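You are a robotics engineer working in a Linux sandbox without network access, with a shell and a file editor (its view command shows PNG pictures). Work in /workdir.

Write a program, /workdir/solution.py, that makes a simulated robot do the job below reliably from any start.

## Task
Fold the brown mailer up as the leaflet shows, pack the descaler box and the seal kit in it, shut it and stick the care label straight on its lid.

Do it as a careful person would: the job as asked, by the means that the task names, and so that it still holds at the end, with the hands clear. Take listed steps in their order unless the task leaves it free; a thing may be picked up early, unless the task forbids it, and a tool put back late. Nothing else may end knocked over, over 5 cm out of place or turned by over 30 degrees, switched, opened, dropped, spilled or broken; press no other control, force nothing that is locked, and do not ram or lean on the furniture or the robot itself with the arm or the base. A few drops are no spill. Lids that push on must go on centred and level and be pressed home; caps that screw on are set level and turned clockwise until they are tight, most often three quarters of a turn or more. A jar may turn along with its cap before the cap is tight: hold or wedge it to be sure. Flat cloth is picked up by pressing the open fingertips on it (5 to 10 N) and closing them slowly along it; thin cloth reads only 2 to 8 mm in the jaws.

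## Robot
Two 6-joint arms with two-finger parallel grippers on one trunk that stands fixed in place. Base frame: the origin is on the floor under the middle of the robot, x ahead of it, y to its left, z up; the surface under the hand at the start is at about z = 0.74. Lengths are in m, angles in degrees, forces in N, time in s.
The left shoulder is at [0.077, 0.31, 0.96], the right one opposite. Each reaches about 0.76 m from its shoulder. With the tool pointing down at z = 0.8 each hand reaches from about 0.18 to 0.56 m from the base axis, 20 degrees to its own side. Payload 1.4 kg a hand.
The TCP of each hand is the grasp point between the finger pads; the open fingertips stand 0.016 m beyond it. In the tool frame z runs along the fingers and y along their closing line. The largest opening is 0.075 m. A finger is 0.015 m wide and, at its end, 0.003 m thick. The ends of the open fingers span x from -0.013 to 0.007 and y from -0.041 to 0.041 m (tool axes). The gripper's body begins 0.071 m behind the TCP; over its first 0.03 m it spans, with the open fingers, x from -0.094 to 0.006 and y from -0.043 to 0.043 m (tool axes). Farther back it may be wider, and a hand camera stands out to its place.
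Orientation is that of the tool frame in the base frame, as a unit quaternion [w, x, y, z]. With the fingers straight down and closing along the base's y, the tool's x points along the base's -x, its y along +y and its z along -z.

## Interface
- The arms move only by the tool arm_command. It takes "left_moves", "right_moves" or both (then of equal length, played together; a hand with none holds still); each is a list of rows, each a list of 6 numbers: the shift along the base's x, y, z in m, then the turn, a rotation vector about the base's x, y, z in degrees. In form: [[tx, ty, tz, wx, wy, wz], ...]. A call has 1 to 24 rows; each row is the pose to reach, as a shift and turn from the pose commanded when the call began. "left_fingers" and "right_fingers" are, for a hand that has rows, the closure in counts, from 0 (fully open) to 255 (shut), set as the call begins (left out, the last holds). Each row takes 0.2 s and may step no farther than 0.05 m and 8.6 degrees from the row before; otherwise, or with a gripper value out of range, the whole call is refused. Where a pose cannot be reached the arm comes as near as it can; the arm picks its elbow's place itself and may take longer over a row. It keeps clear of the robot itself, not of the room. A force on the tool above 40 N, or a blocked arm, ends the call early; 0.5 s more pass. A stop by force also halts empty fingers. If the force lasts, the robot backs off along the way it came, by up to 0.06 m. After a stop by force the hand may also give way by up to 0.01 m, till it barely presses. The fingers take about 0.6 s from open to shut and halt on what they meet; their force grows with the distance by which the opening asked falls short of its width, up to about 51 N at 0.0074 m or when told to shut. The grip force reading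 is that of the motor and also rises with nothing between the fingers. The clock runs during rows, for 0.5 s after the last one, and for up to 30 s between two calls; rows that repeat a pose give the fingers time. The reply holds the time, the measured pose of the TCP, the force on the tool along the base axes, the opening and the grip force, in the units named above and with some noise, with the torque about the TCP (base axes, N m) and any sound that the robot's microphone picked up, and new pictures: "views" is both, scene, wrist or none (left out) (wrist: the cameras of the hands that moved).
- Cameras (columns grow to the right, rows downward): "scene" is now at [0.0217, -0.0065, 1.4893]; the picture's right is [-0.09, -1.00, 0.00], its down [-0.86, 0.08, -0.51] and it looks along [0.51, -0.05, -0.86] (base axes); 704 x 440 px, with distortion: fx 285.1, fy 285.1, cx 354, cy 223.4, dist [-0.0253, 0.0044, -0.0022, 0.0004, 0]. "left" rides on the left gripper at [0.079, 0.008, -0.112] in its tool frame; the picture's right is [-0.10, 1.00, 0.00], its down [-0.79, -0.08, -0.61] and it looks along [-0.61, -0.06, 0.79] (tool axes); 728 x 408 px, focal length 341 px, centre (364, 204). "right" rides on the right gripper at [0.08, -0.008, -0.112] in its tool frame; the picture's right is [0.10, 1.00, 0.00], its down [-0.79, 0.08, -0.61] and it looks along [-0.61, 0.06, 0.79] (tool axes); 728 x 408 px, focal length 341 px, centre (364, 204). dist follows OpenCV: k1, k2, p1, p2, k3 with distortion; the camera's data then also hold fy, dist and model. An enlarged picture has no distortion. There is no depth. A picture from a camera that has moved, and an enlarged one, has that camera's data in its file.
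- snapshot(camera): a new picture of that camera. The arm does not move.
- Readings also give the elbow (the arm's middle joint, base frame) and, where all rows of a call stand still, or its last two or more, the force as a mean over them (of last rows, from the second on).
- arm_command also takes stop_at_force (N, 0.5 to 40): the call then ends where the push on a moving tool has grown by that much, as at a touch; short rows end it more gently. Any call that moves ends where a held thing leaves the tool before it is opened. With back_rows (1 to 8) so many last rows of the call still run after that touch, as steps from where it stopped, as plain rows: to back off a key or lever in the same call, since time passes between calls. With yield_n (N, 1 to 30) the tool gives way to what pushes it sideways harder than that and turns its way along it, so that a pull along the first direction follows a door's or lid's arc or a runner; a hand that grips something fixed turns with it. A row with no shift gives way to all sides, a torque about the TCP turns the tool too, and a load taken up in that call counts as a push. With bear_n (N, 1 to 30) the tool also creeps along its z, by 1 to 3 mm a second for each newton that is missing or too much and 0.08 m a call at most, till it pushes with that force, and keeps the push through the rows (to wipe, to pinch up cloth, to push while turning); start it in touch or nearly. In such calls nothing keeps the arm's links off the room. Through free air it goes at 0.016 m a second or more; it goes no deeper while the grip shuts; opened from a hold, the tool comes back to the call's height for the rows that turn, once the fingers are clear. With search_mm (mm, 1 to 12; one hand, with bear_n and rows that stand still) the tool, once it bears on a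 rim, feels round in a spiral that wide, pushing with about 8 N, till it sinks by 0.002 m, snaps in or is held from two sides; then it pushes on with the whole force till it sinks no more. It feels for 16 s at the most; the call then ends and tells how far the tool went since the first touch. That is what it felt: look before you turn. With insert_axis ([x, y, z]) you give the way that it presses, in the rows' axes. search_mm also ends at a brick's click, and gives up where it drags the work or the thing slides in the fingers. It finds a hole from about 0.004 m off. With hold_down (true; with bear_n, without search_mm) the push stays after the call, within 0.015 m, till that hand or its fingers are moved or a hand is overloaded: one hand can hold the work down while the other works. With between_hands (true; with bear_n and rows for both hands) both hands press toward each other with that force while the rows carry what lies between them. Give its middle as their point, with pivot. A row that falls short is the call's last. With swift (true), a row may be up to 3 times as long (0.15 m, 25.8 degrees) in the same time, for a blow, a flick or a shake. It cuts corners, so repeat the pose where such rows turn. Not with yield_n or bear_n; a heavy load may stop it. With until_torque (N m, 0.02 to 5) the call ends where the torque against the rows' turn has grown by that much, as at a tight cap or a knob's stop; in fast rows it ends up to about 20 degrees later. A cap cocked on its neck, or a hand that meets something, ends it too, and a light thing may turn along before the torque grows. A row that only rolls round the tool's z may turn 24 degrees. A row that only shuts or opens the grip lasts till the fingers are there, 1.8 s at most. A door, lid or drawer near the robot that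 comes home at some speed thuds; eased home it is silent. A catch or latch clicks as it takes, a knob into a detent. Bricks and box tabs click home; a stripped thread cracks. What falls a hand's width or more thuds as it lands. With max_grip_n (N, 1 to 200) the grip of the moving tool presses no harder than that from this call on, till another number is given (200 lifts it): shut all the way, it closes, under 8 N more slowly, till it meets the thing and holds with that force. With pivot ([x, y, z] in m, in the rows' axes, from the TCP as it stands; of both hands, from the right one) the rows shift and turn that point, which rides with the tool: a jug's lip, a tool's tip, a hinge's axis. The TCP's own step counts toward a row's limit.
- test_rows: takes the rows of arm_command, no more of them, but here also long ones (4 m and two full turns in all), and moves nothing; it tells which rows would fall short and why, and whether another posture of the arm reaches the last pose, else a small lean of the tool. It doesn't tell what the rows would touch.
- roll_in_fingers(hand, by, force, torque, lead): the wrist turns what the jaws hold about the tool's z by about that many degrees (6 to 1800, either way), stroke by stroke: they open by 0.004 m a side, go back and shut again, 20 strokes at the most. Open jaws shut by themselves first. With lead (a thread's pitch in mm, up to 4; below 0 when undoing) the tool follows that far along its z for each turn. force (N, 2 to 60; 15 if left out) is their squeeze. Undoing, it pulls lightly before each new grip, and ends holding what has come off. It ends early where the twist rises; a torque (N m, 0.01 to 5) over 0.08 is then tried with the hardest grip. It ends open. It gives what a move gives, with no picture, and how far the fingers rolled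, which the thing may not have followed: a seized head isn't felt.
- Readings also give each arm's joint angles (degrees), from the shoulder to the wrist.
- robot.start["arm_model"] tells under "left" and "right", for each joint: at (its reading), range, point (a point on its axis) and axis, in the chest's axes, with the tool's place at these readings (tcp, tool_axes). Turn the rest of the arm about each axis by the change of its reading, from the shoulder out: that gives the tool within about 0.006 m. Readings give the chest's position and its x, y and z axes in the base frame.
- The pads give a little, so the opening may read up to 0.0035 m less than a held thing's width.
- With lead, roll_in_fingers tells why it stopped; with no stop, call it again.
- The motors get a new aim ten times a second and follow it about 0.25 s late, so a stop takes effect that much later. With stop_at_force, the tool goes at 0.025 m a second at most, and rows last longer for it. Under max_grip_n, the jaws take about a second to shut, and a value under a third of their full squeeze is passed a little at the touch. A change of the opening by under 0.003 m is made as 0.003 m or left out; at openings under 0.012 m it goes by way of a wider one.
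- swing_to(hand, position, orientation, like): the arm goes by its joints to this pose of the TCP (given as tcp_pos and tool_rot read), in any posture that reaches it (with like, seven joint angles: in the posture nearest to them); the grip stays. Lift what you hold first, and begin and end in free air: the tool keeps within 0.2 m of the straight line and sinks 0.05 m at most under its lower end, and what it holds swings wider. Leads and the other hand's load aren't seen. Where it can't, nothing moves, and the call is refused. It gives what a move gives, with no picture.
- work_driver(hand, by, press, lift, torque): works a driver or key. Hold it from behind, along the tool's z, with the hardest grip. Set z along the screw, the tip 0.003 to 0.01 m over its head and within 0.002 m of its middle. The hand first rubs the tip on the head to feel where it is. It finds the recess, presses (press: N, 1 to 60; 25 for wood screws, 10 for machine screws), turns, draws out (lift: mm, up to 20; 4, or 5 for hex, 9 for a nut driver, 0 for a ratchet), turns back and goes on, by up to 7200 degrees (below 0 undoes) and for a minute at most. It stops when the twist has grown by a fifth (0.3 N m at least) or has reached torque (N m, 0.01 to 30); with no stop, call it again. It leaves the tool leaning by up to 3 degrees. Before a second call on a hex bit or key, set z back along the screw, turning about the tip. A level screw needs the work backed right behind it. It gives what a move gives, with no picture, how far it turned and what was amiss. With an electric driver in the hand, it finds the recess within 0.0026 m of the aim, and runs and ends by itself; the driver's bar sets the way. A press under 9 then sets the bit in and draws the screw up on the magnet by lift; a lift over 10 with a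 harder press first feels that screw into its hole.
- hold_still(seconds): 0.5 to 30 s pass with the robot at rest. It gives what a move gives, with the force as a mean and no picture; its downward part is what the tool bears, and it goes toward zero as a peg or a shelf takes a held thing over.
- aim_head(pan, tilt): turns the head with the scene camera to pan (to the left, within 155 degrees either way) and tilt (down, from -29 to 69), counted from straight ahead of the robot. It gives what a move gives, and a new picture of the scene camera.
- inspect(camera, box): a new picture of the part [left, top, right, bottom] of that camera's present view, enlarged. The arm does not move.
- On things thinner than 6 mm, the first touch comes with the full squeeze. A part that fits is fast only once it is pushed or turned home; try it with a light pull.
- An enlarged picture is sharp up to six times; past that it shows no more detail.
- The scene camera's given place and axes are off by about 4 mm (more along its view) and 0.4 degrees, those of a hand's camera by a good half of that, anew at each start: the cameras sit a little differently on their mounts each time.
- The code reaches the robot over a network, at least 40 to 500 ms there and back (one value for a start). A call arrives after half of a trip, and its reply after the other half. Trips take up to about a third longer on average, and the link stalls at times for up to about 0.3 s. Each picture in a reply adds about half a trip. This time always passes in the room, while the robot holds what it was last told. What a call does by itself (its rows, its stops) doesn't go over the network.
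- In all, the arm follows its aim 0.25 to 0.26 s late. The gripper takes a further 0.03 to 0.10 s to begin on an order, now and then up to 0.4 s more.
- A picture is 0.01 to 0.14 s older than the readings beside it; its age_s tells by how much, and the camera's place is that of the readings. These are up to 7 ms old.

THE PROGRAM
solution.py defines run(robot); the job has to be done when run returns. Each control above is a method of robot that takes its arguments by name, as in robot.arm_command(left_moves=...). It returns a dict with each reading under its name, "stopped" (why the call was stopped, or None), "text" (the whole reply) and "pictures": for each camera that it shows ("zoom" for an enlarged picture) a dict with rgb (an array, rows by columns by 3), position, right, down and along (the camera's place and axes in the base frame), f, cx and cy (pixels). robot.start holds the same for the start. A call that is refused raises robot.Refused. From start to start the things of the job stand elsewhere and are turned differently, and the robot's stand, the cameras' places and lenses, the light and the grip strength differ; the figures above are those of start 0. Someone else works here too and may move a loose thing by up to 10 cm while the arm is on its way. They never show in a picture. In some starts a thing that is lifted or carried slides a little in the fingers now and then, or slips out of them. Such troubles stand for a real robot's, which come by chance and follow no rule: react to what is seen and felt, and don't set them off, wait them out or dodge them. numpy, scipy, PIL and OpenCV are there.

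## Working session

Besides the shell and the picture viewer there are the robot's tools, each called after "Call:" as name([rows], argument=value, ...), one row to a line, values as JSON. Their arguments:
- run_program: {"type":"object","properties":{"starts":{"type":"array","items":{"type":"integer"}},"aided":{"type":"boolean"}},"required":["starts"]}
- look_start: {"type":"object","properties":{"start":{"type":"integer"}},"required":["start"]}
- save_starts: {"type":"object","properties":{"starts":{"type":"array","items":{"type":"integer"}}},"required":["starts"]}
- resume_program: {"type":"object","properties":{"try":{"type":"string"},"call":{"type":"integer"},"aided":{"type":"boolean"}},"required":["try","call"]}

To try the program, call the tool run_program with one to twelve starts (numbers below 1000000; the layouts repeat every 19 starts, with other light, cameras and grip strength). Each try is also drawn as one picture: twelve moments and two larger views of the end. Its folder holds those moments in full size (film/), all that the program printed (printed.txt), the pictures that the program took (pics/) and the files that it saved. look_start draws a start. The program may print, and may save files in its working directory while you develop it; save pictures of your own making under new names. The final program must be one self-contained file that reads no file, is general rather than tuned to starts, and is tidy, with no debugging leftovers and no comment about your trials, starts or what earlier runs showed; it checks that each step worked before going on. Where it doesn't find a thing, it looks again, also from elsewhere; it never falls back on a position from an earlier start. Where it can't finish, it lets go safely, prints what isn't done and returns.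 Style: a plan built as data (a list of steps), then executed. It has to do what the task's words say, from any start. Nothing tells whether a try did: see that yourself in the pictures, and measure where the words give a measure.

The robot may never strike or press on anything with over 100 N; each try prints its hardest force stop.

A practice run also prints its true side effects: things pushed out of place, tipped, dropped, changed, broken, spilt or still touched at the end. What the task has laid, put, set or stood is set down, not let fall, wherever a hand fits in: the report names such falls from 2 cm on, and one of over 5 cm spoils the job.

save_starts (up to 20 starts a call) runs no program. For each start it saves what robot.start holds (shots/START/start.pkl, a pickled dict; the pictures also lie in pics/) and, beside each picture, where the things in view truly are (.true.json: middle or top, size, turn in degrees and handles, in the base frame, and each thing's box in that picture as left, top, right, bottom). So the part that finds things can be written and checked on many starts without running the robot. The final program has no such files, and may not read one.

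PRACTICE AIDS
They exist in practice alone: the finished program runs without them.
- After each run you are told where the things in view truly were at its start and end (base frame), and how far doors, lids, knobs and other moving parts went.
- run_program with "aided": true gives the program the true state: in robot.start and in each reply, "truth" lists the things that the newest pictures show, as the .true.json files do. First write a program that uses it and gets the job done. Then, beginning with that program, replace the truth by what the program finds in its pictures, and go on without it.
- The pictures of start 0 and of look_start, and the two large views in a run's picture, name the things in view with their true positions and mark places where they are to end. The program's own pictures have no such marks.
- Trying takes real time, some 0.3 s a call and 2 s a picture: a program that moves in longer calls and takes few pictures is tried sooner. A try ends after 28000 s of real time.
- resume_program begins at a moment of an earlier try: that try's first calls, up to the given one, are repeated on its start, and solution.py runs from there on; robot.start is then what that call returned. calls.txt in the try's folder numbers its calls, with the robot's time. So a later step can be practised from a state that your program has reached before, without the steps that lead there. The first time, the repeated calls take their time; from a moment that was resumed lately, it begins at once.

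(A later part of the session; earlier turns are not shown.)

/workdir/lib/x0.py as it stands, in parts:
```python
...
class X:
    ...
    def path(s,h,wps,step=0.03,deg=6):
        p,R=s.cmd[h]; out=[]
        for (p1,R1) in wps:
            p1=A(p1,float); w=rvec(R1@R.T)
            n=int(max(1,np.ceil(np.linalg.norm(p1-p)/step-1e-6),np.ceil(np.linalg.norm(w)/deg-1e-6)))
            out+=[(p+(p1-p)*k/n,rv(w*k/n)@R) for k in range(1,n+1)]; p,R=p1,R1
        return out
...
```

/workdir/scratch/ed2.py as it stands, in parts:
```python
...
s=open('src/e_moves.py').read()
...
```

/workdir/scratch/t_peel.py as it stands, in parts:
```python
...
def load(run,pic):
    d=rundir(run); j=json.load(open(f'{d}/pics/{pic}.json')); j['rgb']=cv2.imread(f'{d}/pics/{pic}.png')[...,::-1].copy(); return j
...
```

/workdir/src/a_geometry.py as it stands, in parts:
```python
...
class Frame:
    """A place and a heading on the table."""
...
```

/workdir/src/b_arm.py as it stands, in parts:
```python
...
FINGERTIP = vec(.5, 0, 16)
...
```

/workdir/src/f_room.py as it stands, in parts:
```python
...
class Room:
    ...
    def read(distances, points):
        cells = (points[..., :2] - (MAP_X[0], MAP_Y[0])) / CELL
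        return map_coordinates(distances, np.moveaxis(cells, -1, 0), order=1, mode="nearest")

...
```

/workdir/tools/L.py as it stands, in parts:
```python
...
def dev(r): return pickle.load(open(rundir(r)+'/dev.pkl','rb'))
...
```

```bash
cd /workdir; python3 tools/lg.py 122.413 474 514; ls runs/122_start413 | head -60 | tr '\n' ' '
```

```text
#474 r[ 441 -119 85]e[-1 -1 0]w19 @[410. -61. 0.] -79.0 t0
#475 r[ 441 -119 85]e[-1 -1 1]w13 
#476 r[ 442 -120 82]e[-1 0 0]w13 
#477 r[ 443 -121 80]e[ 0 -2 -1]w6 
#478 r[ 443 -122 78]e[ 0 -2 0]w6 
#479 r[ 446 -126 143]e[ 0 -1 0]w0 
#481 r[113 8 130]e[93 23 0]w0 
#482 
#483 l[-99 9 129]e[ 1 0 -1]w0 
#484 r[ 20 -15 128]e[ 0 0 -2]w0 l[-98 9 129]e[ 2 0 -1]w0 
#485 r[20 -4 79]e[0 0 1]w0 
#486 r[18 -6 67]e[-2 4 5]w0 
#487 l[-2 8 66]e[ 0 -1 -2]w0 
#489 
#490 r[20 -5 68]e[0 2 0]w12 
#491 r[ 19 -32 69]e[-1 1 1]w12 
#492 r[ 20 -14 131]e[0 1 1]w12 @[410. -62. 0.] -79.0 t0
#493 l[-131 9 130]e[-1 0 0]w0 
#498 r[234 -50 129]e[0 0 0]w34 
#499 r[220 -73 184]e[0 0 1]w34 
#500 l[-131 9 130]e[0 0 0]w22 
#501 l[-165 18 178]e[ 0 -2 0]w22 
#506 r[ 344 -173 186]e[0 0 0]w56 
#507 r[ 338 -178 247]e[ 1 -1 1]w56 
#508 l[-164 18 179]e[0 0 0]w44 
#509 l[-199 28 226]e[-1 -1 -1]w44 
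#510 r[ 372 -209 189]e[ 1 1 -1]w56 
```

```bash
cd /workdir; python3 - <<'E'
exec(open('/workdir/tools/L.py').read())
D=dev('122.413')
for n,step,name,k,r,meas,goal in D['log']:
    if n>=484:
        print(n,name,k, r.get('t'), (r.get('text') or '')[:0], r.get('left_wrist_force'), r.get('right_wrist_force'), r.get('right_grip_width'), r.get('stopped'))
        for t in r.get('truth') or []:
            if t['name']=='care label': print('    ',t)
E
ls -la --time-style=full-iso runs/122_start413/ | head -20; ls -la --time-style=full-iso runs/122_start413/pics | tail -8
```

```text
484 arm_command {'right_fingers': 255, 'left_fingers': 255} 1247.4  [-1.5, 1.4, -0.1] [0.0, -0.3, 1.0] 0.0 None
     {'name': 'care label', 'centre': [0.412, -0.083, 0.86], 'size': [0.08, 0.046, 0.0], 'yaw': -79.0, 'tilt': 32, 'foot_top_z': [0.847, 0.873]}
485 arm_command {} 1249.3  [-1.1, 0.9, -0.4] [-2.4, -0.7, 2.5] 0.0 None
     {'name': 'care label', 'centre': [0.422, -0.079, 0.811], 'size': [0.08, 0.046, 0.0], 'yaw': -79.0, 'tilt': 32, 'foot_top_z': [0.799, 0.824]}
486 arm_command {} 1251.6  [-1.1, 0.4, 0.2] [0.4, -1.4, 1.4] 0.0 None
     {'name': 'care label', 'centre': [0.421, -0.079, 0.805], 'size': [0.08, 0.046, 0.0], 'yaw': -79.0, 'tilt': 16, 'foot_top_z': [0.799, 0.812]}
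487 arm_command {} 1253.4  [-3.6, 4.9, 0.1] [-0.2, -0.5, 1.0] 0.0 None
     {'name': 'care label', 'centre': [0.421, -0.079, 0.805], 'size': [0.08, 0.046, 0.0], 'yaw': -79.0, 'tilt': 15, 'foot_top_z': [0.799, 0.812]}
488 test_rows {} None  None None None None
     {'name': 'care label', 'centre': [0.421, -0.079, 0.805], 'size': [0.08, 0.046, 0.0], 'yaw': -79.0, 'tilt': 15, 'foot_top_z': [0.799, 0.812]}
489 arm_command {} 1255.4  [1.1, 0.3, 11.3] [3.0, 1.2, -0.5] 0.0 None
     {'name': 'care label', 'centre': [0.419, -0.08, 0.804], 'size': [0.08, 0.046, 0.0], 'yaw': -79.0, 'tilt': 3, 'foot_top_z': [0.799, 0.809]}
490 arm_command {'right_fingers': 214} 1256.7  [-0.6, 0.3, 13.1] [0.2, 0.0, -1.4] 0.0121 None
     {'name': 'care label', 'centre': [0.419, -0.08, 0.802], 'size': [0.08, 0.046, 0.0], 'yaw': -79.0, 'tilt': 3, 'foot_top_z': [0.797, 0.807]}
491 arm_command {} 1259.2  [-0.1, 1.2, 12.2] [0.8, -0.4, -1.7] 0.0121 None
     {'name': 'care label', 'centre': [0.419, -0.08, 0.799], 'size': [0.08, 0.046, 0.0], 'yaw': -79.0, 'tilt': 3, 'foot_top_z': [0.797, 0.801]}
492 arm_command {} 1261.9  [-0.6, 0.5, 11.9] [-0.5, -0.4, -1.8] 0.0121 None
     {'name': 'care label', 'centre': [0.419, -0.08, 0.799], 'size': [0.08, 0.046, 0.0], 'yaw': -79.0, 'tilt': 3, 'foot_top_z': [0.797, 0.801]}
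493 arm_command {} 1265.0  [2.9, -1.2, -0.5] [0.1, 0.4, -1.4] 0.0121 None
     {'name': 'care label', 'centre': [0.419, -0.08, 0.799], 'size': [0.08, 0.046, 0.0], 'yaw': -79.0, 'tilt': 3, 'foot_top_z': [0.797, 0.8]}
495 hold_still {'seconds': 0.5} 1271.0  [0.2, -0.5, -0.8] [1.4, 0.4, -0.1] 0.0121 None
     {'name': 'care label', 'centre': [0.419, -0.08, 0.799], 'size': [0.08, 0.046, 0.0], 'yaw': -79.0, 'tilt': 3, 'foot_top_z': [0.797, 0.8]}
496 swing_to {'hand': 'right', 'position': [0.4035, -0.2978, 0.8859], 'orientation': [0.241, 0.314, 0.918, 0.001], 'like': [0.3, 3.8, 0.0, 124.5, 25.1, 98.7, 36.0]} 1271.8  [-0.2, -0.2, -0.2] [-0.2, -1.1, -0.3] 0.0121 None
     {'name': 'care label', 'centre': [0.419, -0.08, 0.799], 'size': [0.08, 0.046, 0.0], 'yaw': -79.0, 'tilt': 3, 'foot_top_z': [0.797, 0.8]}
497 swing_to {'hand': 'left', 'position': [0.3926, 0.0747, 0.885], 'orientation': [0.191, 0.62, 0.711, -0.27], 'like': [24.1, 24.2, 0.0, 99.7, 41.9, 53.7, -53.4]} 1272.7  [0.4, -0.2, -0.6] [0.1, 0.0, -0.1] 0.0121 None
     {'name': 'care label', 'centre': [0.419, -0.08, 0.799], 'size': [0.08, 0.046, 0.0], 'yaw': -79.0, 'tilt': 3, 'foot_top_z': [0.797, 0.8]}
498 arm_command {'max_grip_n': 200, 'right_fingers': 139} 1274.0  [-0.5, 0.0, 0.8] [-0.5, 0.2, -0.7] 0.0339 None
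     {'name': 'care label', 'centre': [0.419, -0.08, 0.799], 'size': [0.08, 0.046, 0.0], 'yaw': -79.0, 'tilt': 3, 'foot_top_z': [0.797, 0.8]}
499 arm_command {} 1275.8  [-0.2, 0.4, -0.2] [1.4, 0.5, -0.4] 0.0339 None
     {'name': 'care label', 'centre': [0.419, -0.08, 0.799], 'size': [0.08, 0.046, 0.0], 'yaw': -79.0, 'tilt': 3, 'foot_top_z': [0.797, 0.8]}
500 arm_command {'max_grip_n': 200, 'left_fingers': 180} 1277.1  [1.0, -0.8, -0.2] [-0.1, -0.2, -1.0] 0.0339 None
     {'name': 'care label', 'centre': [0.419, -0.08, 0.799], 'size': [0.08, 0.046, 0.0], 'yaw': -79.0, 'tilt': 3, 'foot_top_z': [0.797, 0.8]}
501 arm_command {} 1279.2  [-0.2, -0.3, -1.6] [-1.0, -1.1, -0.3] 0.0339 None
     {'name': 'care label', 'centre': [0.419, -0.08, 0.799], 'size': [0.08, 0.046, 0.0], 'yaw': -79.0, 'tilt': 3, 'foot_top_z': [0.797, 0.8]}
503 hold_still {'seconds': 0.5} 1284.2  [0.5, -0.3, 0.2] [1.0, -0.4, 0.5] 0.0339 None
     {'name': 'care label', 'centre': [0.419, -0.08, 0.799], 'size': [0.08, 0.046, 0.0], 'yaw': -79.0, 'tilt': 3, 'foot_top_z': [0.797, 0.8]}
504 swing_to {'hand': 'right', 'position': [0.308, -0.4327, 0.9421], 'orientation': [0.056, 0.092, 0.994, -0.033], 'like': [-25.1, 5.1, 0.0, 107.2, 60.4, 91.4, -14.6]} 1285.1  [0.0, -0.1, -0.6] [-0.9, 0.2, -0.2] 0.0339 None
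     {'name': 'care label', 'centre': [0.419, -0.08, 0.799], 'size': [0.08, 0.046, 0.0], 'yaw': -79.0, 'tilt': 3, 'foot_top_z': [0.797, 0.8]}
505 swing_to {'hand': 'left', 'position': [0.3952, 0.1107, 0.933], 'orientation': [0.191, 0.62, 0.712, -0.269], 'like': [18.8, 20.2, 0.0, 94.0, 55.6, 52.6, -59.7]} 1286.0  [0.5, -0.2, 0.8] [1.1, -0.6, 0.6] 0.0339 None
     {'name': 'care label', 'centre': [0.419, -0.08, 0.799], 'size': [0.08, 0.046, 0.0], 'yaw': -79.0, 'tilt': 3, 'foot_top_z': [0.797, 0.8]}
506 arm_command {'max_grip_n': 200, 'right_fingers': 65} 1287.3  [1.1, -0.9, 0.3] [-0.7, 0.3, -1.0] 0.0562 None
     {'name': 'care label', 'centre': [0.419, -0.08, 0.799], 'size': [0.08, 0.046, 0.0], 'yaw': -79.0, 'tilt': 3, 'foot_top_z': [0.797, 0.8]}
507 arm_command {} 1289.2  [-0.2, -0.6, 0.5] [-1.4, 0.8, -2.3] 0.0562 None
     {'name': 'care label', 'centre': [0.419, -0.08, 0.799], 'size': [0.08, 0.046, 0.0], 'yaw': -79.0, 'tilt': 3, 'foot_top_z': [0.797, 0.8]}
508 arm_command {'max_grip_n': 200, 'left_fingers': 106} 1290.4  [0.5, -0.7, 0.1] [0.6, -0.2, -0.4] 0.0562 None
     {'name': 'care label', 'centre': [0.419, -0.08, 0.799], 'size': [0.08, 0.046, 0.0], 'yaw': -79.0, 'tilt': 3, 'foot_top_z': [0.797, 0.8]}
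509 arm_command {} 1292.5  [-1.8, -0.5, -1.7] [0.1, -0.3, -0.3] 0.0562 None
     {'name': 'care label', 'centre': [0.419, -0.08, 0.799], 'size': [0.08, 0.046, 0.0], 'yaw': -79.0, 'tilt': 3, 'foot_top_z': [0.797, 0.8]}
510 arm_command {} 1294.4  [0.6, -0.1, -0.7] [1.3, 0.3, 0.3] 0.0562 None
     {'name': 'care label', 'centre': [0.419, -0.08, 0.799], 'size': [0.08, 0.046, 0.0], 'yaw': -79.0, 'tilt': 3, 'foot_top_z': [0.797, 0.8]}
512 hold_still {'seconds': 0.5} 1299.2  [-0.9, -0.4, -0.7] [0.2, 1.4, -0.2] 0.0562 None
     {'name': 'care label', 'centre': [0.419, -0.08, 0.799], 'size': [0.08, 0.046, 0.0], 'yaw': -79.0, 'tilt': 3, 'foot_top_z': [0.797, 0.8]}
513 swing_to {'hand': 'right', 'position': [0.2776, -0.4699, 0.9454], 'orientation': [0.013, 0.019, 1.0, -0.001], 'like': [-33.7, 8.2, 0.0, 103.5, 67.1, 89.3, -31.4]} 1300.1  [-0.2, -0.1, -0.3] [-1.3, 0.7, -0.6] 0.0562 None
     {'name': 'care label', 'centre': [0.419, -0.08, 0.799], 'size': [0.08, 0.046, 0.0], 'yaw': -79.0, 'tilt': 3, 'foot_top_z': [0.797, 0.8]}
514 swing_to {'hand': 'left', 'position': [0.287, 0.4637, 0.942], 'orientation': [0.025, 0.035, 0.999, -0.02], 'like': [-32.5, 8.9, 0.0, 103.2, 66.9, 86.5, -36.5]} 1300.9  [0.4, 0.4, 0.7] [1.6, -0.6, -0.8] 0.0562 None
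     {'name': 'care label', 'centre': [0.419, -0.08, 0.799], 'size': [0.08, 0.046, 0.0], 'yaw': -79.0, 'tilt': 3, 'foot_top_z': [0.797, 0.8]}
total 117692
drwxr-xr-x   4 agent agent     4096 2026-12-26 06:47:21.697085929 +0000 .
drwxr-xr-x 253 agent agent    12288 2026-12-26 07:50:59.628914470 +0000 ..
-rw-r--r--   1 agent agent    11801 1970-01-01 00:00:00.000000000 +0000 calls.txt
-rw-r--r--   1 agent agent 26567820 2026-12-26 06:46:24.489088498 +0000 dev.pkl
-rw-r--r--   1 agent agent  2677906 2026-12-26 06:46:23.241088554 +0000 end_514.pkl
drwxr-xr-x   2 agent agent     4096 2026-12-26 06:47:21.609085933 +0000 film
-rw-r--r--   1 agent agent  1567344 1970-01-01 00:00:00.000000000 +0000 film.png
drwxr-xr-x   2 agent agent    12288 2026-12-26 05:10:46.679746222 +0000 pics
-rw-r--r--   1 agent agent     9016 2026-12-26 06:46:24.497088498 +0000 printed.txt
-rw-r--r--   1 agent agent  2614985 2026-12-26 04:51:40.781397638 +0000 s00_5.pkl
-rw-r--r--   1 agent agent  2615151 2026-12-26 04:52:16.121396051 +0000 s01_10.pkl
-rw-r--r--   1 agent agent  2623036 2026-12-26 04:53:05.741393822 +0000 s02_41.pkl
-rw-r--r--   1 agent agent  2623308 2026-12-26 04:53:25.057392955 +0000 s03_43.pkl
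-rw-r--r--   1 agent agent  2761024 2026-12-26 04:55:26.913387483 +0000 s04_56.pkl
-rw-r--r--   1 agent agent  2774795 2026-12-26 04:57:07.637382959 +0000 s05_106.pkl
-rw-r--r--   1 agent agent  2775374 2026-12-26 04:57:09.873382859 +0000 s06_108.pkl
-rw-r--r--   1 agent agent  2775887 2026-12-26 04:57:37.201381632 +0000 s07_123.pkl
-rw-r--r--   1 agent agent  2776163 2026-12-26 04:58:09.182818232 +0000 s08_141.pkl
-rw-r--r--   1 agent agent  2776661 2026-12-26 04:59:00.389377896 +0000 s09_165.pkl
-rw-r--r-- 1 agent agent    194 1970-01-01 00:00:00.000000000 +0000 512_zoom.json
-rw-r--r-- 1 agent agent 404781 1970-01-01 00:00:00.000000000 +0000 512_zoom.png
-rw-r--r-- 1 agent agent    195 1970-01-01 00:00:00.000000000 +0000 523_zoom.json
-rw-r--r-- 1 agent agent 329125 1970-01-01 00:00:00.000000000 +0000 523_zoom.png
-rw-r--r-- 1 agent agent    200 1970-01-01 00:00:00.000000000 +0000 526_right.json
-rw-r--r-- 1 agent agent 295180 1970-01-01 00:00:00.000000000 +0000 526_right.png
-rw-r--r-- 1 agent agent    198 1970-01-01 00:00:00.000000000 +0000 537_right.json
-rw-r--r-- 1 agent agent 288119 1970-01-01 00:00:00.000000000 +0000 537_right.png
```

```bash
cd /workdir; python3 - <<'E'
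exec(open('/workdir/tools/L.py').read())
import glob,os
for d in sorted(glob.glob('runs/1[0-2][0-9]_start*')):
    f={int(os.path.basename(p)[1:3]):os.path.getmtime(p) for p in glob.glob(d+'/s[0-9][0-9]_*.pkl')}
    if not(32 in f and os.path.exists(d+'/dev.pkl')): continue
    D=pickle.load(open(d+'/dev.pkl','rb'))
    out=[]
    for st in ('stick the label on the lid','press the label on'):
        L=[x for x in D['log'] if x[1]==st and x[4].get('truth')]
        if not L: continue
        t={x['name']:x for x in L[-1][4]['truth']}
        lab=t.get('care label'); lid=t.get('brown mailer lid')
        out.append((lab and (lab['tilt'],lab['foot_top_z']), lid and lid.get('now')))
    print(d[5:], [round(f[k]-f[k-1]) for k in (30,31,32,33,34,35) if k in f and k-1 in f], out)
E
```

```text
116_start304 [23, 23, 29, 62, 19, 2] [((3, [0.797, 0.801]), 91.5), ((3, [0.797, 0.8]), 91.5)]
116_start305 [15, 23, 20, 70] [((0, [0.798, 0.8]), 91.5), ((3, [0.797, 0.8]), None)]
116_start306 [16, 23, 25] [((90, [0.885, 0.963]), None)]
116_start307 [16, 25, 23, 69, 22, 2] [((3, [0.797, 0.8]), 91.5), ((3, [0.797, 0.8]), 91.5)]
116_start308 [16, 24, 20, 67, 23, 2] [((3, [0.797, 0.8]), 91.5), ((3, [0.797, 0.8]), 91.5)]
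116_start309 [16, 24, 19, 61, 22, 2] [((3, [0.797, 0.8]), 91.5), ((3, [0.797, 0.8]), 91.5)]
116_start313 [15, 22, 23, 68, 23, 2] [((3, [0.797, 0.8]), 91.5), ((3, [0.797, 0.8]), 91.5)]
116_start315 [21, 34, 22, 61, 19, 2] [((3, [0.797, 0.8]), 91.4), ((3, [0.797, 0.8]), 91.5)]
116_start318 [17, 26, 40, 61, 46, 2] [((3, [0.797, 0.8]), 91.5), ((3, [0.797, 0.8]), None)]
116_start322 [17, 25, 23, 72, 21, 2] [((3, [0.797, 0.801]), 91.5), ((3, [0.797, 0.8]), 91.5)]
118_start400 [15, 23, 21, 73, 20, 2] [((3, [0.797, 0.8]), 91.5), ((3, [0.797, 0.8]), 91.5)]
118_start401 [16, 26, 34] [((58, [0.74, 0.779]), None)]
118_start402 [16, 22, 20, 65, 19, 2] [((3, [0.797, 0.8]), 91.5), ((3, [0.797, 0.8]), 91.5)]
118_start403 [17, 24, 20, 58, 20, 2] [((3, [0.797, 0.8]), 91.5), ((3, [0.797, 0.8]), 91.5)]
118_start404 [15, 21, 20, 62, 20, 2] [((3, [0.797, 0.8]), 91.5), ((3, [0.797, 0.8]), 91.5)]
118_start405 [15, 22, 23, 65, 20, 2] [((3, [0.797, 0.8]), 91.5), ((3, [0.797, 0.8]), 91.5)]
118_start406 [21, 23, 22, 64, 21, 2] [((3, [0.797, 0.801]), 91.5), ((3, [0.797, 0.801]), 91.5)]
118_start407 [15, 22, 20, 60, 21, 2] [((3, [0.797, 0.801]), 91.5), ((3, [0.797, 0.8]), 91.5)]
118_start408 [16, 24, 20, 67, 19, 2] [((3, [0.797, 0.8]), 91.5), ((3, [0.797, 0.8]), 91.5)]
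118_start409 [18, 25, 23, 69, 21, 2] [((3, [0.797, 0.801]), 91.5), ((3, [0.797, 0.8]), 91.5)]
118_start411 [16, 25, 25, 67, 20, 2] [((3, [0.797, 0.8]), 91.5), ((3, [0.797, 0.8]), 91.5)]
122_start412 [13, 19, 19, 53, 16, 2] [((3, [0.797, 0.8]), 91.5), ((3, [0.797, 0.8]), 91.5)]
122_start413 [14, 21, 28] [((3, [0.797, 0.8]), None)]
122_start415 [14, 23, 21, 62, 18, 2] [((3, [0.797, 0.801]), 91.5), ((3, [0.797, 0.801]), 91.5)]
122_start416 [15, 24, 20, 64, 18, 1] [((3, [0.797, 0.8]), 91.5), ((3, [0.797, 0.8]), 91.5)]
122_start417 [13, 21, 18, 54, 17, 2] [((3, [0.797, 0.8]), 91.5), ((3, [0.797, 0.8]), 91.5)]
122_start419 [15, 22, 21, 71, 18, 2] [((3, [0.797, 0.8]), 91.5), ((3, [0.797, 0.8]), 91.5)]
122_start422 [16, 22, 20, 62, 18, 2] [((3, [0.797, 0.8]), 91.5), ((3, [0.797, 0.8]), 91.5)]
122_start427 [15, 22, 22, 56, 19, 1] [((1, [0.798, 0.8]), 91.5), ((3, [0.797, 0.8]), 91.5)]
122_start448 [19, 19, 24, 58, 16, 1] [((3, [0.797, 0.799]), 91.5), ((3, [0.797, 0.799]), 91.5)]
```

```bash
cd /workdir; ls runs/099_start1007/; tail -5 runs/099_start1007/printed.txt; tail -25 runs/099_start1007/calls.txt; ls runs/122_start413/film
```

```text
calls.txt
film
film.png
pics
printed.txt
solution.py
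Trying again to press the label on, as arm_command was refused: the controller broke the call off; the robot may have moved.
Stopped, as arm_command was refused: the controller broke the call off; the robot may have moved. Not done: press the label on; take the hands away.
482 1153.7 s arm_command
483 1155.5 s arm_command
484 1155.6 s test_rows
485 1157.4 s arm_command
486 1158.6 s arm_command
487 1161.0 s arm_command
488 1163.6 s arm_command
489 1166.5 s arm_command
490 1172.0 s arm_command
491 1174.7 s arm_command
492 1174.8 s inspect
493 1175.5 s inspect
494 1182.3 s arm_command
495 1184.3 s arm_command
496 1186.3 s arm_command
497 1187.0 s swing_to
498 1187.8 s swing_to
499 1189.4 s arm_command
500 1196.3 s arm_command
501 1198.3 s arm_command
502 1200.3 s arm_command
503 1201.1 s swing_to
504 1201.8 s swing_to
505 1203.4 s arm_command
506 1207.2 s arm_command
00_0s.png
01_41s.png
02_87s.png
03_134s.png
04_208s.png
05_300s.png
06_472s.png
07_649s.png
08_808s.png
09_945s.png
10_1170s.png
11_1301s.png
```

```bash
cd /workdir; for d in runs/099_start10*; do echo $d $(stat -c %y $d/pics | cut -c12-19) $(stat -c %y $d/film | cut -c12-19) $(tail -1 $d/calls.txt); done; tail -45 runs/099_start1007/calls.txt | tr '\n' ';'; ls runs/099_start1007/pics | tail -12 | tr '\n' ' '; cat runs/099_start1007/printed.txt; python3 - <<'E'
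exec(open('/workdir/tools/L.py').read())
D=dev('122.413')
for n,step,name,k,r,meas,goal in D['log']:
    if n in (493,495,501,503): print(n, {a:b for a,b in r.items() if a not in('truth',)})
E
```

```text
runs/099_start1007 01:16:12 02:10:43 506 1207.2 s arm_command
runs/099_start1008 00:59:11 00:59:31 462 1135.3 s arm_command
runs/099_start1009 00:59:33 00:59:54 469 1221.0 s arm_command
runs/099_start1010 00:58:56 00:59:21 467 1159.8 s arm_command
runs/099_start1011 00:54:27 00:54:50 276 742.6 s arm_command
runs/099_start1012 00:59:38 01:00:00 481 1282.5 s arm_command
runs/099_start1013 00:59:50 01:00:11 500 1263.9 s arm_command
runs/099_start1014 00:58:35 00:58:55 467 1119.0 s arm_command
runs/099_start1015 00:58:51 00:59:15 474 1163.5 s arm_command
runs/099_start1016 01:00:06 01:00:27 548 1312.2 s arm_command
462 1112.1 s arm_command;463 1114.3 s arm_command;464 1115.2 s arm_command;465 1118.2 s arm_command;466 1119.0 s arm_command;467 1123.8 s arm_command;468 1123.9 s inspect;469 1128.3 s arm_command;470 1129.7 s arm_command;471 1129.8 s snapshot;472 1130.7 s arm_command;473 1132.4 s arm_command;474 1134.8 s arm_command;475 1136.2 s arm_command;476 1139.6 s arm_command;477 1139.6 s snapshot;478 1145.0 s arm_command;479 1148.9 s arm_command;480 1149.8 s arm_command;481 1151.5 s arm_command;482 1153.7 s arm_command;483 1155.5 s arm_command;484 1155.6 s test_rows;485 1157.4 s arm_command;486 1158.6 s arm_command;487 1161.0 s arm_command;488 1163.6 s arm_command;489 1166.5 s arm_command;490 1172.0 s arm_command;491 1174.7 s arm_command;492 1174.8 s inspect;493 1175.5 s inspect;494 1182.3 s arm_command;495 1184.3 s arm_command;496 1186.3 s arm_command;497 1187.0 s swing_to;498 1187.8 s swing_to;499 1189.4 s arm_command;500 1196.3 s arm_command;501 1198.3 s arm_command;502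 1200.3 s arm_command;503 1201.1 s swing_to;504 1201.8 s swing_to;505 1203.4 s arm_command;506 1207.2 s arm_command;512_zoom.json 512_zoom.png 524_zoom.json 524_zoom.png 527_right.json 527_right.png 533_right.json 533_right.png 549_zoom.json 549_zoom.png 550_zoom.json 550_zoom.png Trying again to press the label on, as arm_command was refused: the controller broke the call off; the robot may have moved.
Stopped, as arm_command was refused: the controller broke the call off; the robot may have moved. Not done: press the label on; take the hands away.
493 {'stopped': None, 'text': "t: 1265.0\nleft_tcp_pos: [0.3928, 0.075, 0.8854]\nleft_tool_rot: [0.192, 0.62, 0.711, -0.269]\nleft_wrist_force: [2.9, -1.2, -0.5]\nleft_torque: [0.0, -0.03, 0.06]\nleft_grip_width: 0.0\nleft_grasp_force: 39.6\nleft_joint angles: [24.1, 24.2, 0.0, 99.7, 41.9, 53.7, -53.4]\nleft_elbow: [0.177, 0.248, 1.201]\nright_tcp_pos: [0.3873, -0.0834, 0.8872]\nright_tool_rot: [0.28, 0.574, 0.67, 0.38]\nright_wrist_force: [0.1, 0.4, -1.4]\nright_torque: [0.02, -0.01, -0.04]\nright_grip_width: 0.0121\nright_grasp_force: 0.1\nright_joint angles: [35.4, 3.6, 0.0, 153.8, -31.5, 108.4, 107.0]\nright_elbow: [0.09, -0.2789, 1.2231]\nleft joints allow a turn about the tool's z of: [60.0, -180.0]\nchest position: [0.0001, 0.0003, 0.9601]\nchest axes: [[1.0, 0.0, 0.0], [0.0, 1.0, 0.0], [0.0, 0.0, 1.0]]\nhead pan, tilt: [-0.1, 60.0]", 't': 1265.0, 'left_tcp_pos': [0.3928, 0.075, 0.8854], 'left_tool_rot': [0.192, 0.62, 0.711, -0.269], 'left_wrist_force': [2.9, -1.2, -0.5], 'left_torque': [0.0, -0.03, 0.06], 'left_grip_width': 0.0, 'left_grasp_force': 39.6, 'left_joint angles': [24.1, 24.2, 0.0, 99.7, 41.9, 53.7, -53.4], 'left_elbow': [0.177, 0.248, 1.201], 'right_tcp_pos': [0.3873, -0.0834, 0.8872], 'right_tool_rot': [0.28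, 0.574, 0.67, 0.38], 'right_wrist_force': [0.1, 0.4, -1.4], 'right_torque': [0.02, -0.01, -0.04], 'right_grip_width': 0.0121, 'right_grasp_force': 0.1, 'right_joint angles': [35.4, 3.6, 0.0, 153.8, -31.5, 108.4, 107.0], 'right_elbow': [0.09, -0.2789, 1.2231], "left joints allow a turn about the tool's z of": [60.0, -180.0], 'chest position': [0.0001, 0.0003, 0.9601], 'chest axes': [[1.0, 0.0, 0.0], [0.0, 1.0, 0.0], [0.0, 0.0, 1.0]], 'head pan, tilt': [-0.1, 60.0]}
495 {'stopped': None, 'text': 't: 1271.0\nleft_tcp_pos: [0.3926, 0.0747, 0.885]\nleft_tool_rot: [0.191, 0.62, 0.711, -0.27]\nleft_wrist_force: [0.2, -0.5, -0.8]\nleft_mean force: [-0.11, -0.04, -0.06]\nleft_torque: [-0.01, 0.01, 0.0]\nleft_grip_width: 0.0\nleft_grasp_force: 39.5\nleft_joint angles: [24.1, 24.2, 0.0, 99.7, 41.9, 53.7, -53.4]\nleft_elbow: [0.177, 0.248, 1.201]\nright_tcp_pos: [0.4035, -0.2978, 0.8859]\nright_tool_rot: [0.241, 0.314, 0.918, 0.001]\nright_wrist_force: [1.4, 0.4, -0.1]\nright_mean force: [1.2, -0.08, 0.04]\nright_torque: [-0.01, -0.02, 0.01]\nright_grip_width: 0.0121\nright_grasp_force: 0.1\nright_joint angles: [0.3, 3.8, 0.0, 124.5, 25.1, 98.7, 36.0]\nright_elbow: [0.098, -0.3, 1.2229]\nchest position: [0.0001, 0.0003, 0.9601]\nchest axes: [[1.0, 0.0, 0.0], [0.0, 1.0, 0.0], [0.0, 0.0, 1.0]]\nhead pan, tilt: [-0.1, 60.0]', 't': 1271.0, 'left_tcp_pos': [0.3926, 0.0747, 0.885], 'left_tool_rot': [0.191, 0.62, 0.711, -0.27], 'left_wrist_force': [0.2, -0.5, -0.8], 'left_mean force': [-0.11, -0.04, -0.06], 'left_torque': [-0.01, 0.01, 0.0], 'left_grip_width': 0.0, 'left_grasp_force': 39.5, 'left_joint angles': [24.1, 24.2, 0.0, 99.7, 41.9, 53.7, -53.4], 'left_elbow': [0.177, 0.248, 1.201], 'right_tcp_pos': [0.4035, -0.2978, 0.8859], 'right_tool_rot': [0.241, 0.314, 0.918, 0.001], 'right_wrist_force':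 [1.4, 0.4, -0.1], 'right_mean force': [1.2, -0.08, 0.04], 'right_torque': [-0.01, -0.02, 0.01], 'right_grip_width': 0.0121, 'right_grasp_force': 0.1, 'right_joint angles': [0.3, 3.8, 0.0, 124.5, 25.1, 98.7, 36.0], 'right_elbow': [0.098, -0.3, 1.2229], 'chest position': [0.0001, 0.0003, 0.9601], 'chest axes': [[1.0, 0.0, 0.0], [0.0, 1.0, 0.0], [0.0, 0.0, 1.0]], 'head pan, tilt': [-0.1, 60.0]}
501 {'stopped': None, 'text': "t: 1279.2\nleft_tcp_pos: [0.3953, 0.1108, 0.9326]\nleft_tool_rot: [0.192, 0.619, 0.712, -0.27]\nleft_wrist_force: [-0.2, -0.3, -1.6]\nleft_torque: [0.0, -0.01, 0.0]\nleft_grip_width: 0.0218\nleft_grasp_force: 0.0\nleft_joint angles: [18.8, 20.1, 0.0, 94.1, 55.4, 52.6, -59.7]\nleft_elbow: [0.1649, 0.264, 1.208]\nright_tcp_pos: [0.378, -0.2874, 0.9408]\nright_tool_rot: [0.242, 0.314, 0.918, 0.003]\nright_wrist_force: [-1.0, -1.1, -0.3]\nright_torque: [0.01, -0.04, 0.03]\nright_grip_width: 0.0339\nright_grasp_force: 0.1\nright_joint angles: [2.3, -5.7, 0.0, 120.7, 38.5, 99.4, 37.9]\nright_elbow: [0.054, -0.3, 1.223]\nleft joints allow a turn about the tool's z of: [50.0, -190.0]\nchest position: [0.0001, 0.0003, 0.9601]\nchest axes: [[1.0, 0.0, 0.0], [0.0, 1.0, 0.0], [0.0, 0.0, 1.0]]\nhead pan, tilt: [-0.1, 60.0]", 't': 1279.2, 'left_tcp_pos': [0.3953, 0.1108, 0.9326], 'left_tool_rot': [0.192, 0.619, 0.712, -0.27], 'left_wrist_force': [-0.2, -0.3, -1.6], 'left_torque': [0.0, -0.01, 0.0], 'left_grip_width': 0.0218, 'left_grasp_force': 0.0, 'left_joint angles': [18.8, 20.1, 0.0, 94.1, 55.4, 52.6, -59.7], 'left_elbow': [0.1649, 0.264, 1.208], 'right_tcp_pos': [0.378, -0.2874, 0.9408], 'right_tool_rot': [0.242, 0.314, 0.918, 0.003], 'right_wrist_force': [-1.0, -1.1, -0.3], 'right_torque': [0.01, -0.04, 0.03], 'right_grip_width': 0.0339, 'right_grasp_force': 0.1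, 'right_joint angles': [2.3, -5.7, 0.0, 120.7, 38.5, 99.4, 37.9], 'right_elbow': [0.054, -0.3, 1.223], "left joints allow a turn about the tool's z of": [50.0, -190.0], 'chest position': [0.0001, 0.0003, 0.9601], 'chest axes': [[1.0, 0.0, 0.0], [0.0, 1.0, 0.0], [0.0, 0.0, 1.0]], 'head pan, tilt': [-0.1, 60.0]}
503 {'stopped': None, 'text': 't: 1284.2\nleft_tcp_pos: [0.3952, 0.1107, 0.933]\nleft_tool_rot: [0.191, 0.62, 0.712, -0.269]\nleft_wrist_force: [0.5, -0.3, 0.2]\nleft_mean force: [-0.08, -0.17, -0.1]\nleft_torque: [-0.01, -0.02, 0.0]\nleft_grip_width: 0.0218\nleft_grasp_force: 0.1\nleft_joint angles: [18.8, 20.2, 0.0, 94.0, 55.6, 52.6, -59.7]\nleft_elbow: [0.1649, 0.264, 1.208]\nright_tcp_pos: [0.308, -0.4327, 0.9421]\nright_tool_rot: [0.056, 0.092, 0.994, -0.033]\nright_wrist_force: [1.0, -0.4, 0.5]\nright_mean force: [0.56, -0.43, 0.12]\nright_torque: [0.02, -0.01, 0.0]\nright_grip_width: 0.0339\nright_grasp_force: 0.1\nright_joint angles: [-25.1, 5.1, 0.0, 107.2, 60.4, 91.4, -14.6]\nright_elbow: [0.0991, -0.3179, 1.223]\nchest position: [0.0001, 0.0003, 0.9601]\nchest axes: [[1.0, 0.0, 0.0], [0.0, 1.0, 0.0], [0.0, 0.0, 1.0]]\nhead pan, tilt: [-0.1, 60.0]', 't': 1284.2, 'left_tcp_pos': [0.3952, 0.1107, 0.933], 'left_tool_rot': [0.191, 0.62, 0.712, -0.269], 'left_wrist_force': [0.5, -0.3, 0.2], 'left_mean force': [-0.08, -0.17, -0.1], 'left_torque': [-0.01, -0.02, 0.0], 'left_grip_width': 0.0218, 'left_grasp_force': 0.1, 'left_joint angles': [18.8, 20.2, 0.0, 94.0, 55.6, 52.6, -59.7], 'left_elbow': [0.1649, 0.264, 1.208], 'right_tcp_pos': [0.308, -0.4327, 0.9421], 'right_tool_rot': [0.056, 0.092, 0.994, -0.033], 'right_wrist_force': [1.0, -0.4, 0.5], 'right_mean force': [0.56, -0.43, 0.12], 'right_torque': [0.02, -0.01, 0.0], 'right_grip_width': 0.0339, 'right_grasp_force':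 0.1, 'right_joint angles': [-25.1, 5.1, 0.0, 107.2, 60.4, 91.4, -14.6], 'right_elbow': [0.0991, -0.3179, 1.223], 'chest position': [0.0001, 0.0003, 0.9601], 'chest axes': [[1.0, 0.0, 0.0], [0.0, 1.0, 0.0], [0.0, 0.0, 1.0]], 'head pan, tilt': [-0.1, 60.0]}
```

View /workdir/runs/122_start413/film.png

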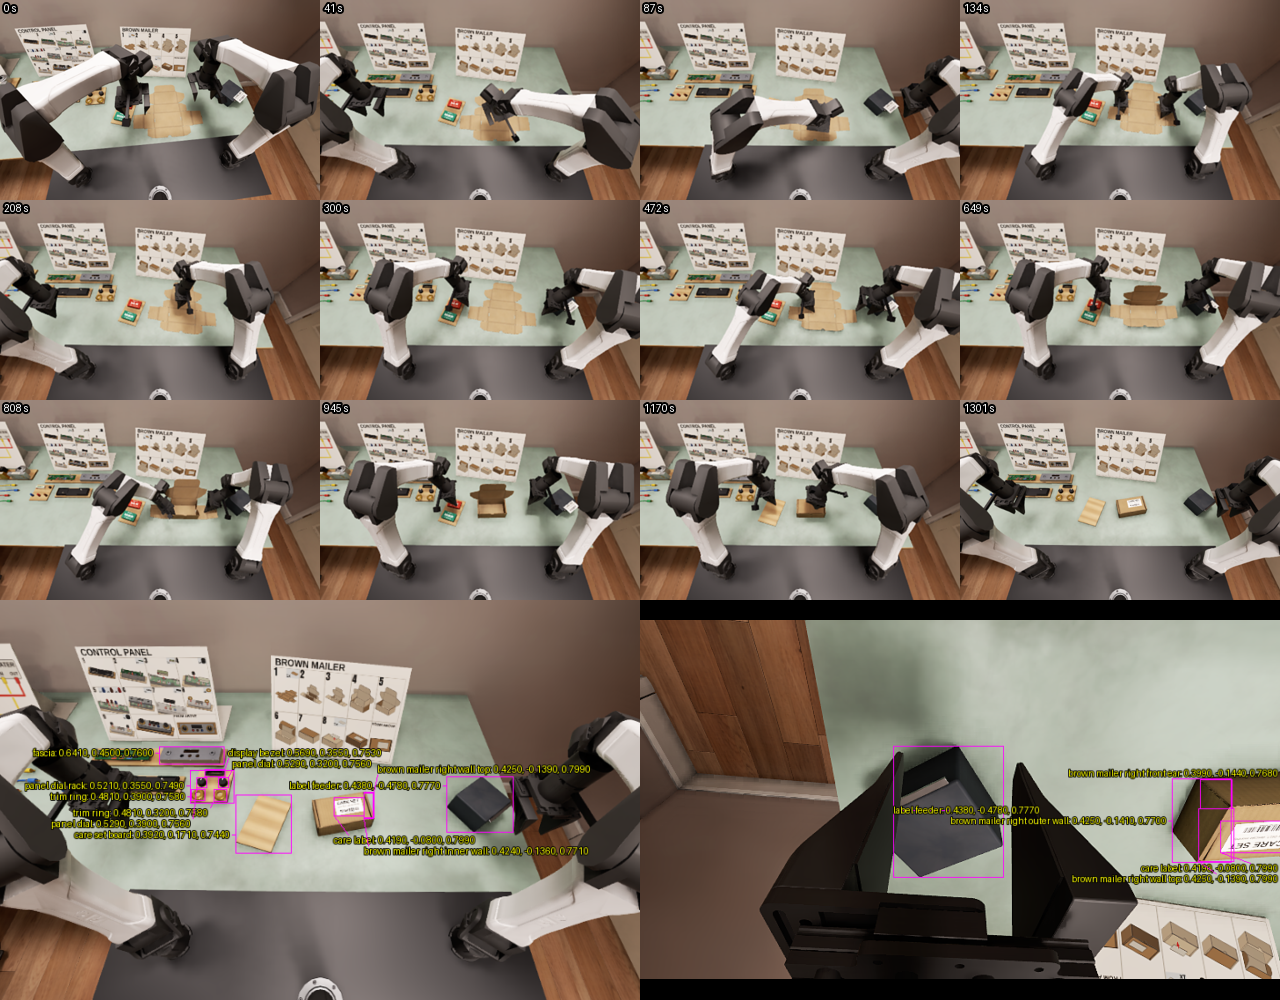

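```bash
cd /workdir; cat > scratch/t_lay.py <<'E'
exec(open('/workdir/tools/L.py').read())
import glob,os
for d in sorted(sum([glob.glob(f'runs/{r}_start*') for r in sys.argv[1:]],[])):
    if not os.path.exists(d+'/dev.pkl'): continue
    D=pickle.load(open(d+'/dev.pkl','rb'))
    L=[x for x in D['log'] if x[1]=='stick the label on the lid' and x[2]=='arm_command']
    i=[k for k,x in enumerate(L) if x[3].get('right_fingers')==255 and x[3].get('left_fingers')==255 and k>8]
    if not i: continue
    i=i[-1]; f=Frame(*[l for l in D['looks'] if l['call']<=L[i][0]][-1]['out'][0]); o=d[5:]
    for n,step,name,k,r,meas,goal in L[i+1:i+8]:
        t={x['name']:x for x in r.get('truth') or []}; lab=t.get('care label')
        p=meas[1][0]+meas[1][1]@FINGERTIP; g=goal[1][0]+goal[1][1]@FINGERTIP
        o+=f" | {((p-g)@f.axes).round().astype(int)}"+(f"t{lab['tilt']} z{lab['foot_top_z'][0]*1000-741:.0f}-{lab['foot_top_z'][1]*1000-741:.0f}" if lab else '')
    print(re.sub(' +',' ',o))
E
python3 scratch/t_lay.py 116 118 122
```

```text
116_start304 | [-1 0 0]t28 z58-83 | [-1 1 2]t2 z57-69 | [-1 1 2]t2 z57-69 | [0 1 2]t2 z57-68 | [0 3 1]t1 z57-70 | [-1 0 1]t0 z57-59 | [0 1 1]t0 z57-59
116_start305 | [0 1 0]t35 z58-86 | [-1 4 7]t32 z57-76 | [-1 4 7]t31 z57-76 | [-1 4 7]t31 z57-76 | [1 1 1]t13 z57-71 | [0 0 1]t11 z57-68 | [0 0 1]t9 z57-66
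116_start306 | [1 1 1]t68 z72-151 | [1 1 1]t68 z72-151 | [1 1 1]t68 z72-151 | [1 1 1]t68 z72-151 | [1 1 1]t89 z143-221 | [1 0 1]t90 z145-223 | [2 0 1]t90 z145-223
116_start307 | [0 0 0]t27 z58-81 | [-1 0 1]t1 z57-66 | [-1 -1 1]t1 z57-66 | [-1 -1 1]t2 z56-66 | [ 0 0 -1]t2 z56-65 | [ 0 -1 1]t2 z56-59 | [-3 1 2]t2 z56-59
116_start308 | [ 0 -1 -1]t30 z60-85 | [0 0 0]t5 z58-69 | [0 0 0]t5 z58-69 | [0 0 0]t6 z57-69 | [ 1 1 -1]t6 z57-70 | [0 1 2]t6 z57-61 | [0 2 3]t6 z57-61
116_start309 | [-2 1 -1]t30 z58-83 | [1 0 0]t2 z57-67 | [0 0 0]t2 z57-67 | [ 0 -1 -1]t3 z56-66 | [ 2 1 -2]t3 z56-66 | [ 0 0 -1]t3 z56-59 | [0 1 1]t3 z56-59
116_start313 | [ 0 -1 0]t27 z59-83 | [0 0 1]t4 z57-68 | [0 0 1]t3 z57-68 | [0 0 1]t3 z57-68 | [1 1 1]t2 z57-68 | [0 1 2]t1 z57-59 | [1 1 0]t1 z57-59
116_start315 | [ 0 0 -1]t3 z69-84 | [-1 0 1]t1 z57-69 | [-1 0 1]t1 z57-69 | [-1 0 1]t1 z57-69 | [ 0 1 -1]t2 z56-68 | [0 0 1]t2 z56-59 | [0 0 1]t2 z56-59
116_start318 | [2 0 1]t25 z58-80 | [0 2 3]t2 z56-66 | [0 2 3]t2 z56-66 | [0 2 2]t3 z56-66 | [1 3 2]t3 z56-66 | [0 0 1]t3 z56-59 | [-1 0 1]t3 z56-59
116_start322 | [-2 0 0]t6 z73-84 | [-1 0 0]t6 z56-67 | [-1 0 0]t5 z56-67 | [ 0 0 -1]t3 z56-66 | [ 0 1 -1]t3 z56-68 | [-1 0 1]t3 z56-60 | [0 0 1]t3 z56-60
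118_start400 | [ 1 1 -1]t35 z58-84 | [-1 3 6]t32 z57-75 | [-1 3 6]t32 z57-75 | [-1 3 6]t33 z57-75 | [0 1 0]t15 z57-70 | [0 0 0]t8 z57-64 | [0 0 0]t7 z57-63
118_start401 | [ 0 0 -1]t58 z-1-38 | [0 1 0]t58 z-1-38 | [0 2 0]t58 z-1-38 | [0 2 0]t58 z-1-38 | [0 1 0]t58 z-1-38 | [0 1 0]t58 z-1-38 | [0 0 1]t58 z-1-38
118_start402 | [-1 -1 0]t27 z58-81 | [-1 2 2]t1 z58-67 | [-1 2 2]t0 z58-67 | [-1 1 1]t1 z57-67 | [-1 1 -1]t3 z56-65 | [-2 0 0]t3 z56-59 | [-1 0 2]t3 z56-59
118_start403 | [0 3 2]t32 z58-84 | [1 1 1]t2 z56-66 | [1 1 1]t2 z56-66 | [1 1 1]t3 z56-66 | [ 2 1 -1]t3 z56-66 | [0 1 1]t3 z56-59 | [1 1 1]t3 z56-59
118_start404 | [-1 1 0]t29 z58-82 | [0 0 0]t2 z56-66 | [-1 0 0]t2 z56-66 | [0 0 0]t3 z56-66 | [-1 0 -1]t3 z56-66 | [-1 1 0]t3 z56-59 | [0 1 1]t3 z56-59
118_start405 | [1 1 0]t30 z58-83 | [-1 0 0]t1 z57-67 | [-1 0 0]t1 z57-67 | [-1 -1 0]t2 z56-66 | [0 0 1]t2 z56-68 | [ 0 1 -2]t2 z56-59 | [0 1 1]t2 z56-59
118_start406 | [1 0 0]t24 z58-80 | [0 1 3]t3 z56-67 | [0 1 3]t1 z57-67 | [0 1 3]t2 z57-67 | [0 1 1]t3 z56-65 | [-1 0 0]t3 z56-60 | [0 0 2]t3 z56-60
118_start407 | [ 0 0 -1]t27 z58-82 | [0 0 1]t2 z58-68 | [0 0 1]t1 z58-68 | [0 0 1]t1 z57-67 | [ 2 -1 0]t2 z57-66 | [0 0 0]t2 z56-60 | [ 0 -1 0]t2 z56-60
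118_start408 | [ 0 2 -1]t35 z58-84 | [-2 4 7]t33 z57-75 | [-2 4 7]t32 z57-75 | [-2 4 6]t33 z57-75 | [-1 0 1]t14 z57-70 | [0 1 1]t8 z57-64 | [ 0 -1 0]t7 z57-63
118_start409 | [ 0 0 -1]t33 z58-83 | [1 2 1]t2 z58-68 | [1 2 1]t2 z58-68 | [1 2 1]t2 z57-68 | [0 2 0]t3 z56-70 | [ 0 1 -1]t3 z56-60 | [1 1 2]t3 z56-60
118_start411 | [0 1 1]t30 z58-83 | [0 1 1]t1 z58-67 | [0 0 1]t0 z58-67 | [0 0 1]t1 z57-67 | [0 0 0]t1 z57-66 | [-1 0 0]t1 z57-59 | [0 0 1]t1 z57-59
122_start412 | [ 0 -1 0]t30 z58-83 | [1 0 1]t0 z58-67 | [0 0 0]t0 z58-67 | [ 1 -1 0]t1 z57-67 | [2 1 0]t3 z56-69 | [0 0 1]t3 z56-59 | [0 0 1]t3 z56-59
122_start413 | [0 0 1]t32 z58-83 | [-2 4 5]t16 z58-71 | [-2 3 5]t15 z58-71 | [-1 2 2]t3 z58-68 | [0 2 0]t3 z56-66 | [-1 1 1]t3 z56-60 | [0 1 1]t3 z56-60
122_start415 | [-1 0 1]t27 z58-82 | [-1 1 3]t1 z58-67 | [-1 1 3]t1 z58-67 | [-1 0 2]t1 z57-67 | [0 1 1]t2 z57-67 | [0 0 1]t2 z56-59 | [0 0 2]t2 z56-60
122_start416 | [0 0 0]t29 z58-83 | [0 0 0]t2 z57-68 | [0 0 1]t2 z57-68 | [0 0 0]t1 z57-67 | [0 0 0]t1 z57-67 | [-1 1 1]t1 z57-60 | [-1 1 3]t1 z57-60
122_start417 | [ 0 0 -1]t25 z60-83 | [0 0 0]t3 z57-68 | [0 0 0]t3 z57-68 | [0 0 0]t3 z57-67 | [0 0 0]t2 z57-69 | [0 0 1]t2 z57-59 | [0 1 2]t2 z57-59
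122_start419 | [1 0 0]t37 z58-83 | [0 4 6]t28 z57-74 | [0 3 6]t28 z57-74 | [0 3 6]t28 z57-74 | [1 2 0]t13 z57-69 | [0 1 1]t8 z57-64 | [1 1 2]t6 z57-62
122_start422 | [0 0 0]t25 z58-80 | [0 1 2]t3 z56-66 | [0 1 2]t3 z56-66 | [0 1 2]t3 z56-66 | [1 2 1]t3 z56-66 | [0 1 2]t3 z56-59 | [0 2 2]t3 z56-59
122_start427 | [0 1 1]t35 z58-86 | [-1 3 6]t33 z57-75 | [-1 3 6]t33 z57-75 | [-1 3 6]t33 z57-75 | [0 1 1]t15 z57-70 | [-1 2 3]t9 z57-65 | [1 1 2]t7 z57-64
122_start448 | [ 1 -5 0]t14 z65-82 | [ 1 -4 2]t4 z57-68 | [ 1 -4 2]t4 z57-68 | [ 1 -4 2]t5 z57-68 | [ 2 -3 2]t4 z57-69 | [ 1 -4 1]t4 z57-60 | [ 2 -6 1]t4 z57-60
```

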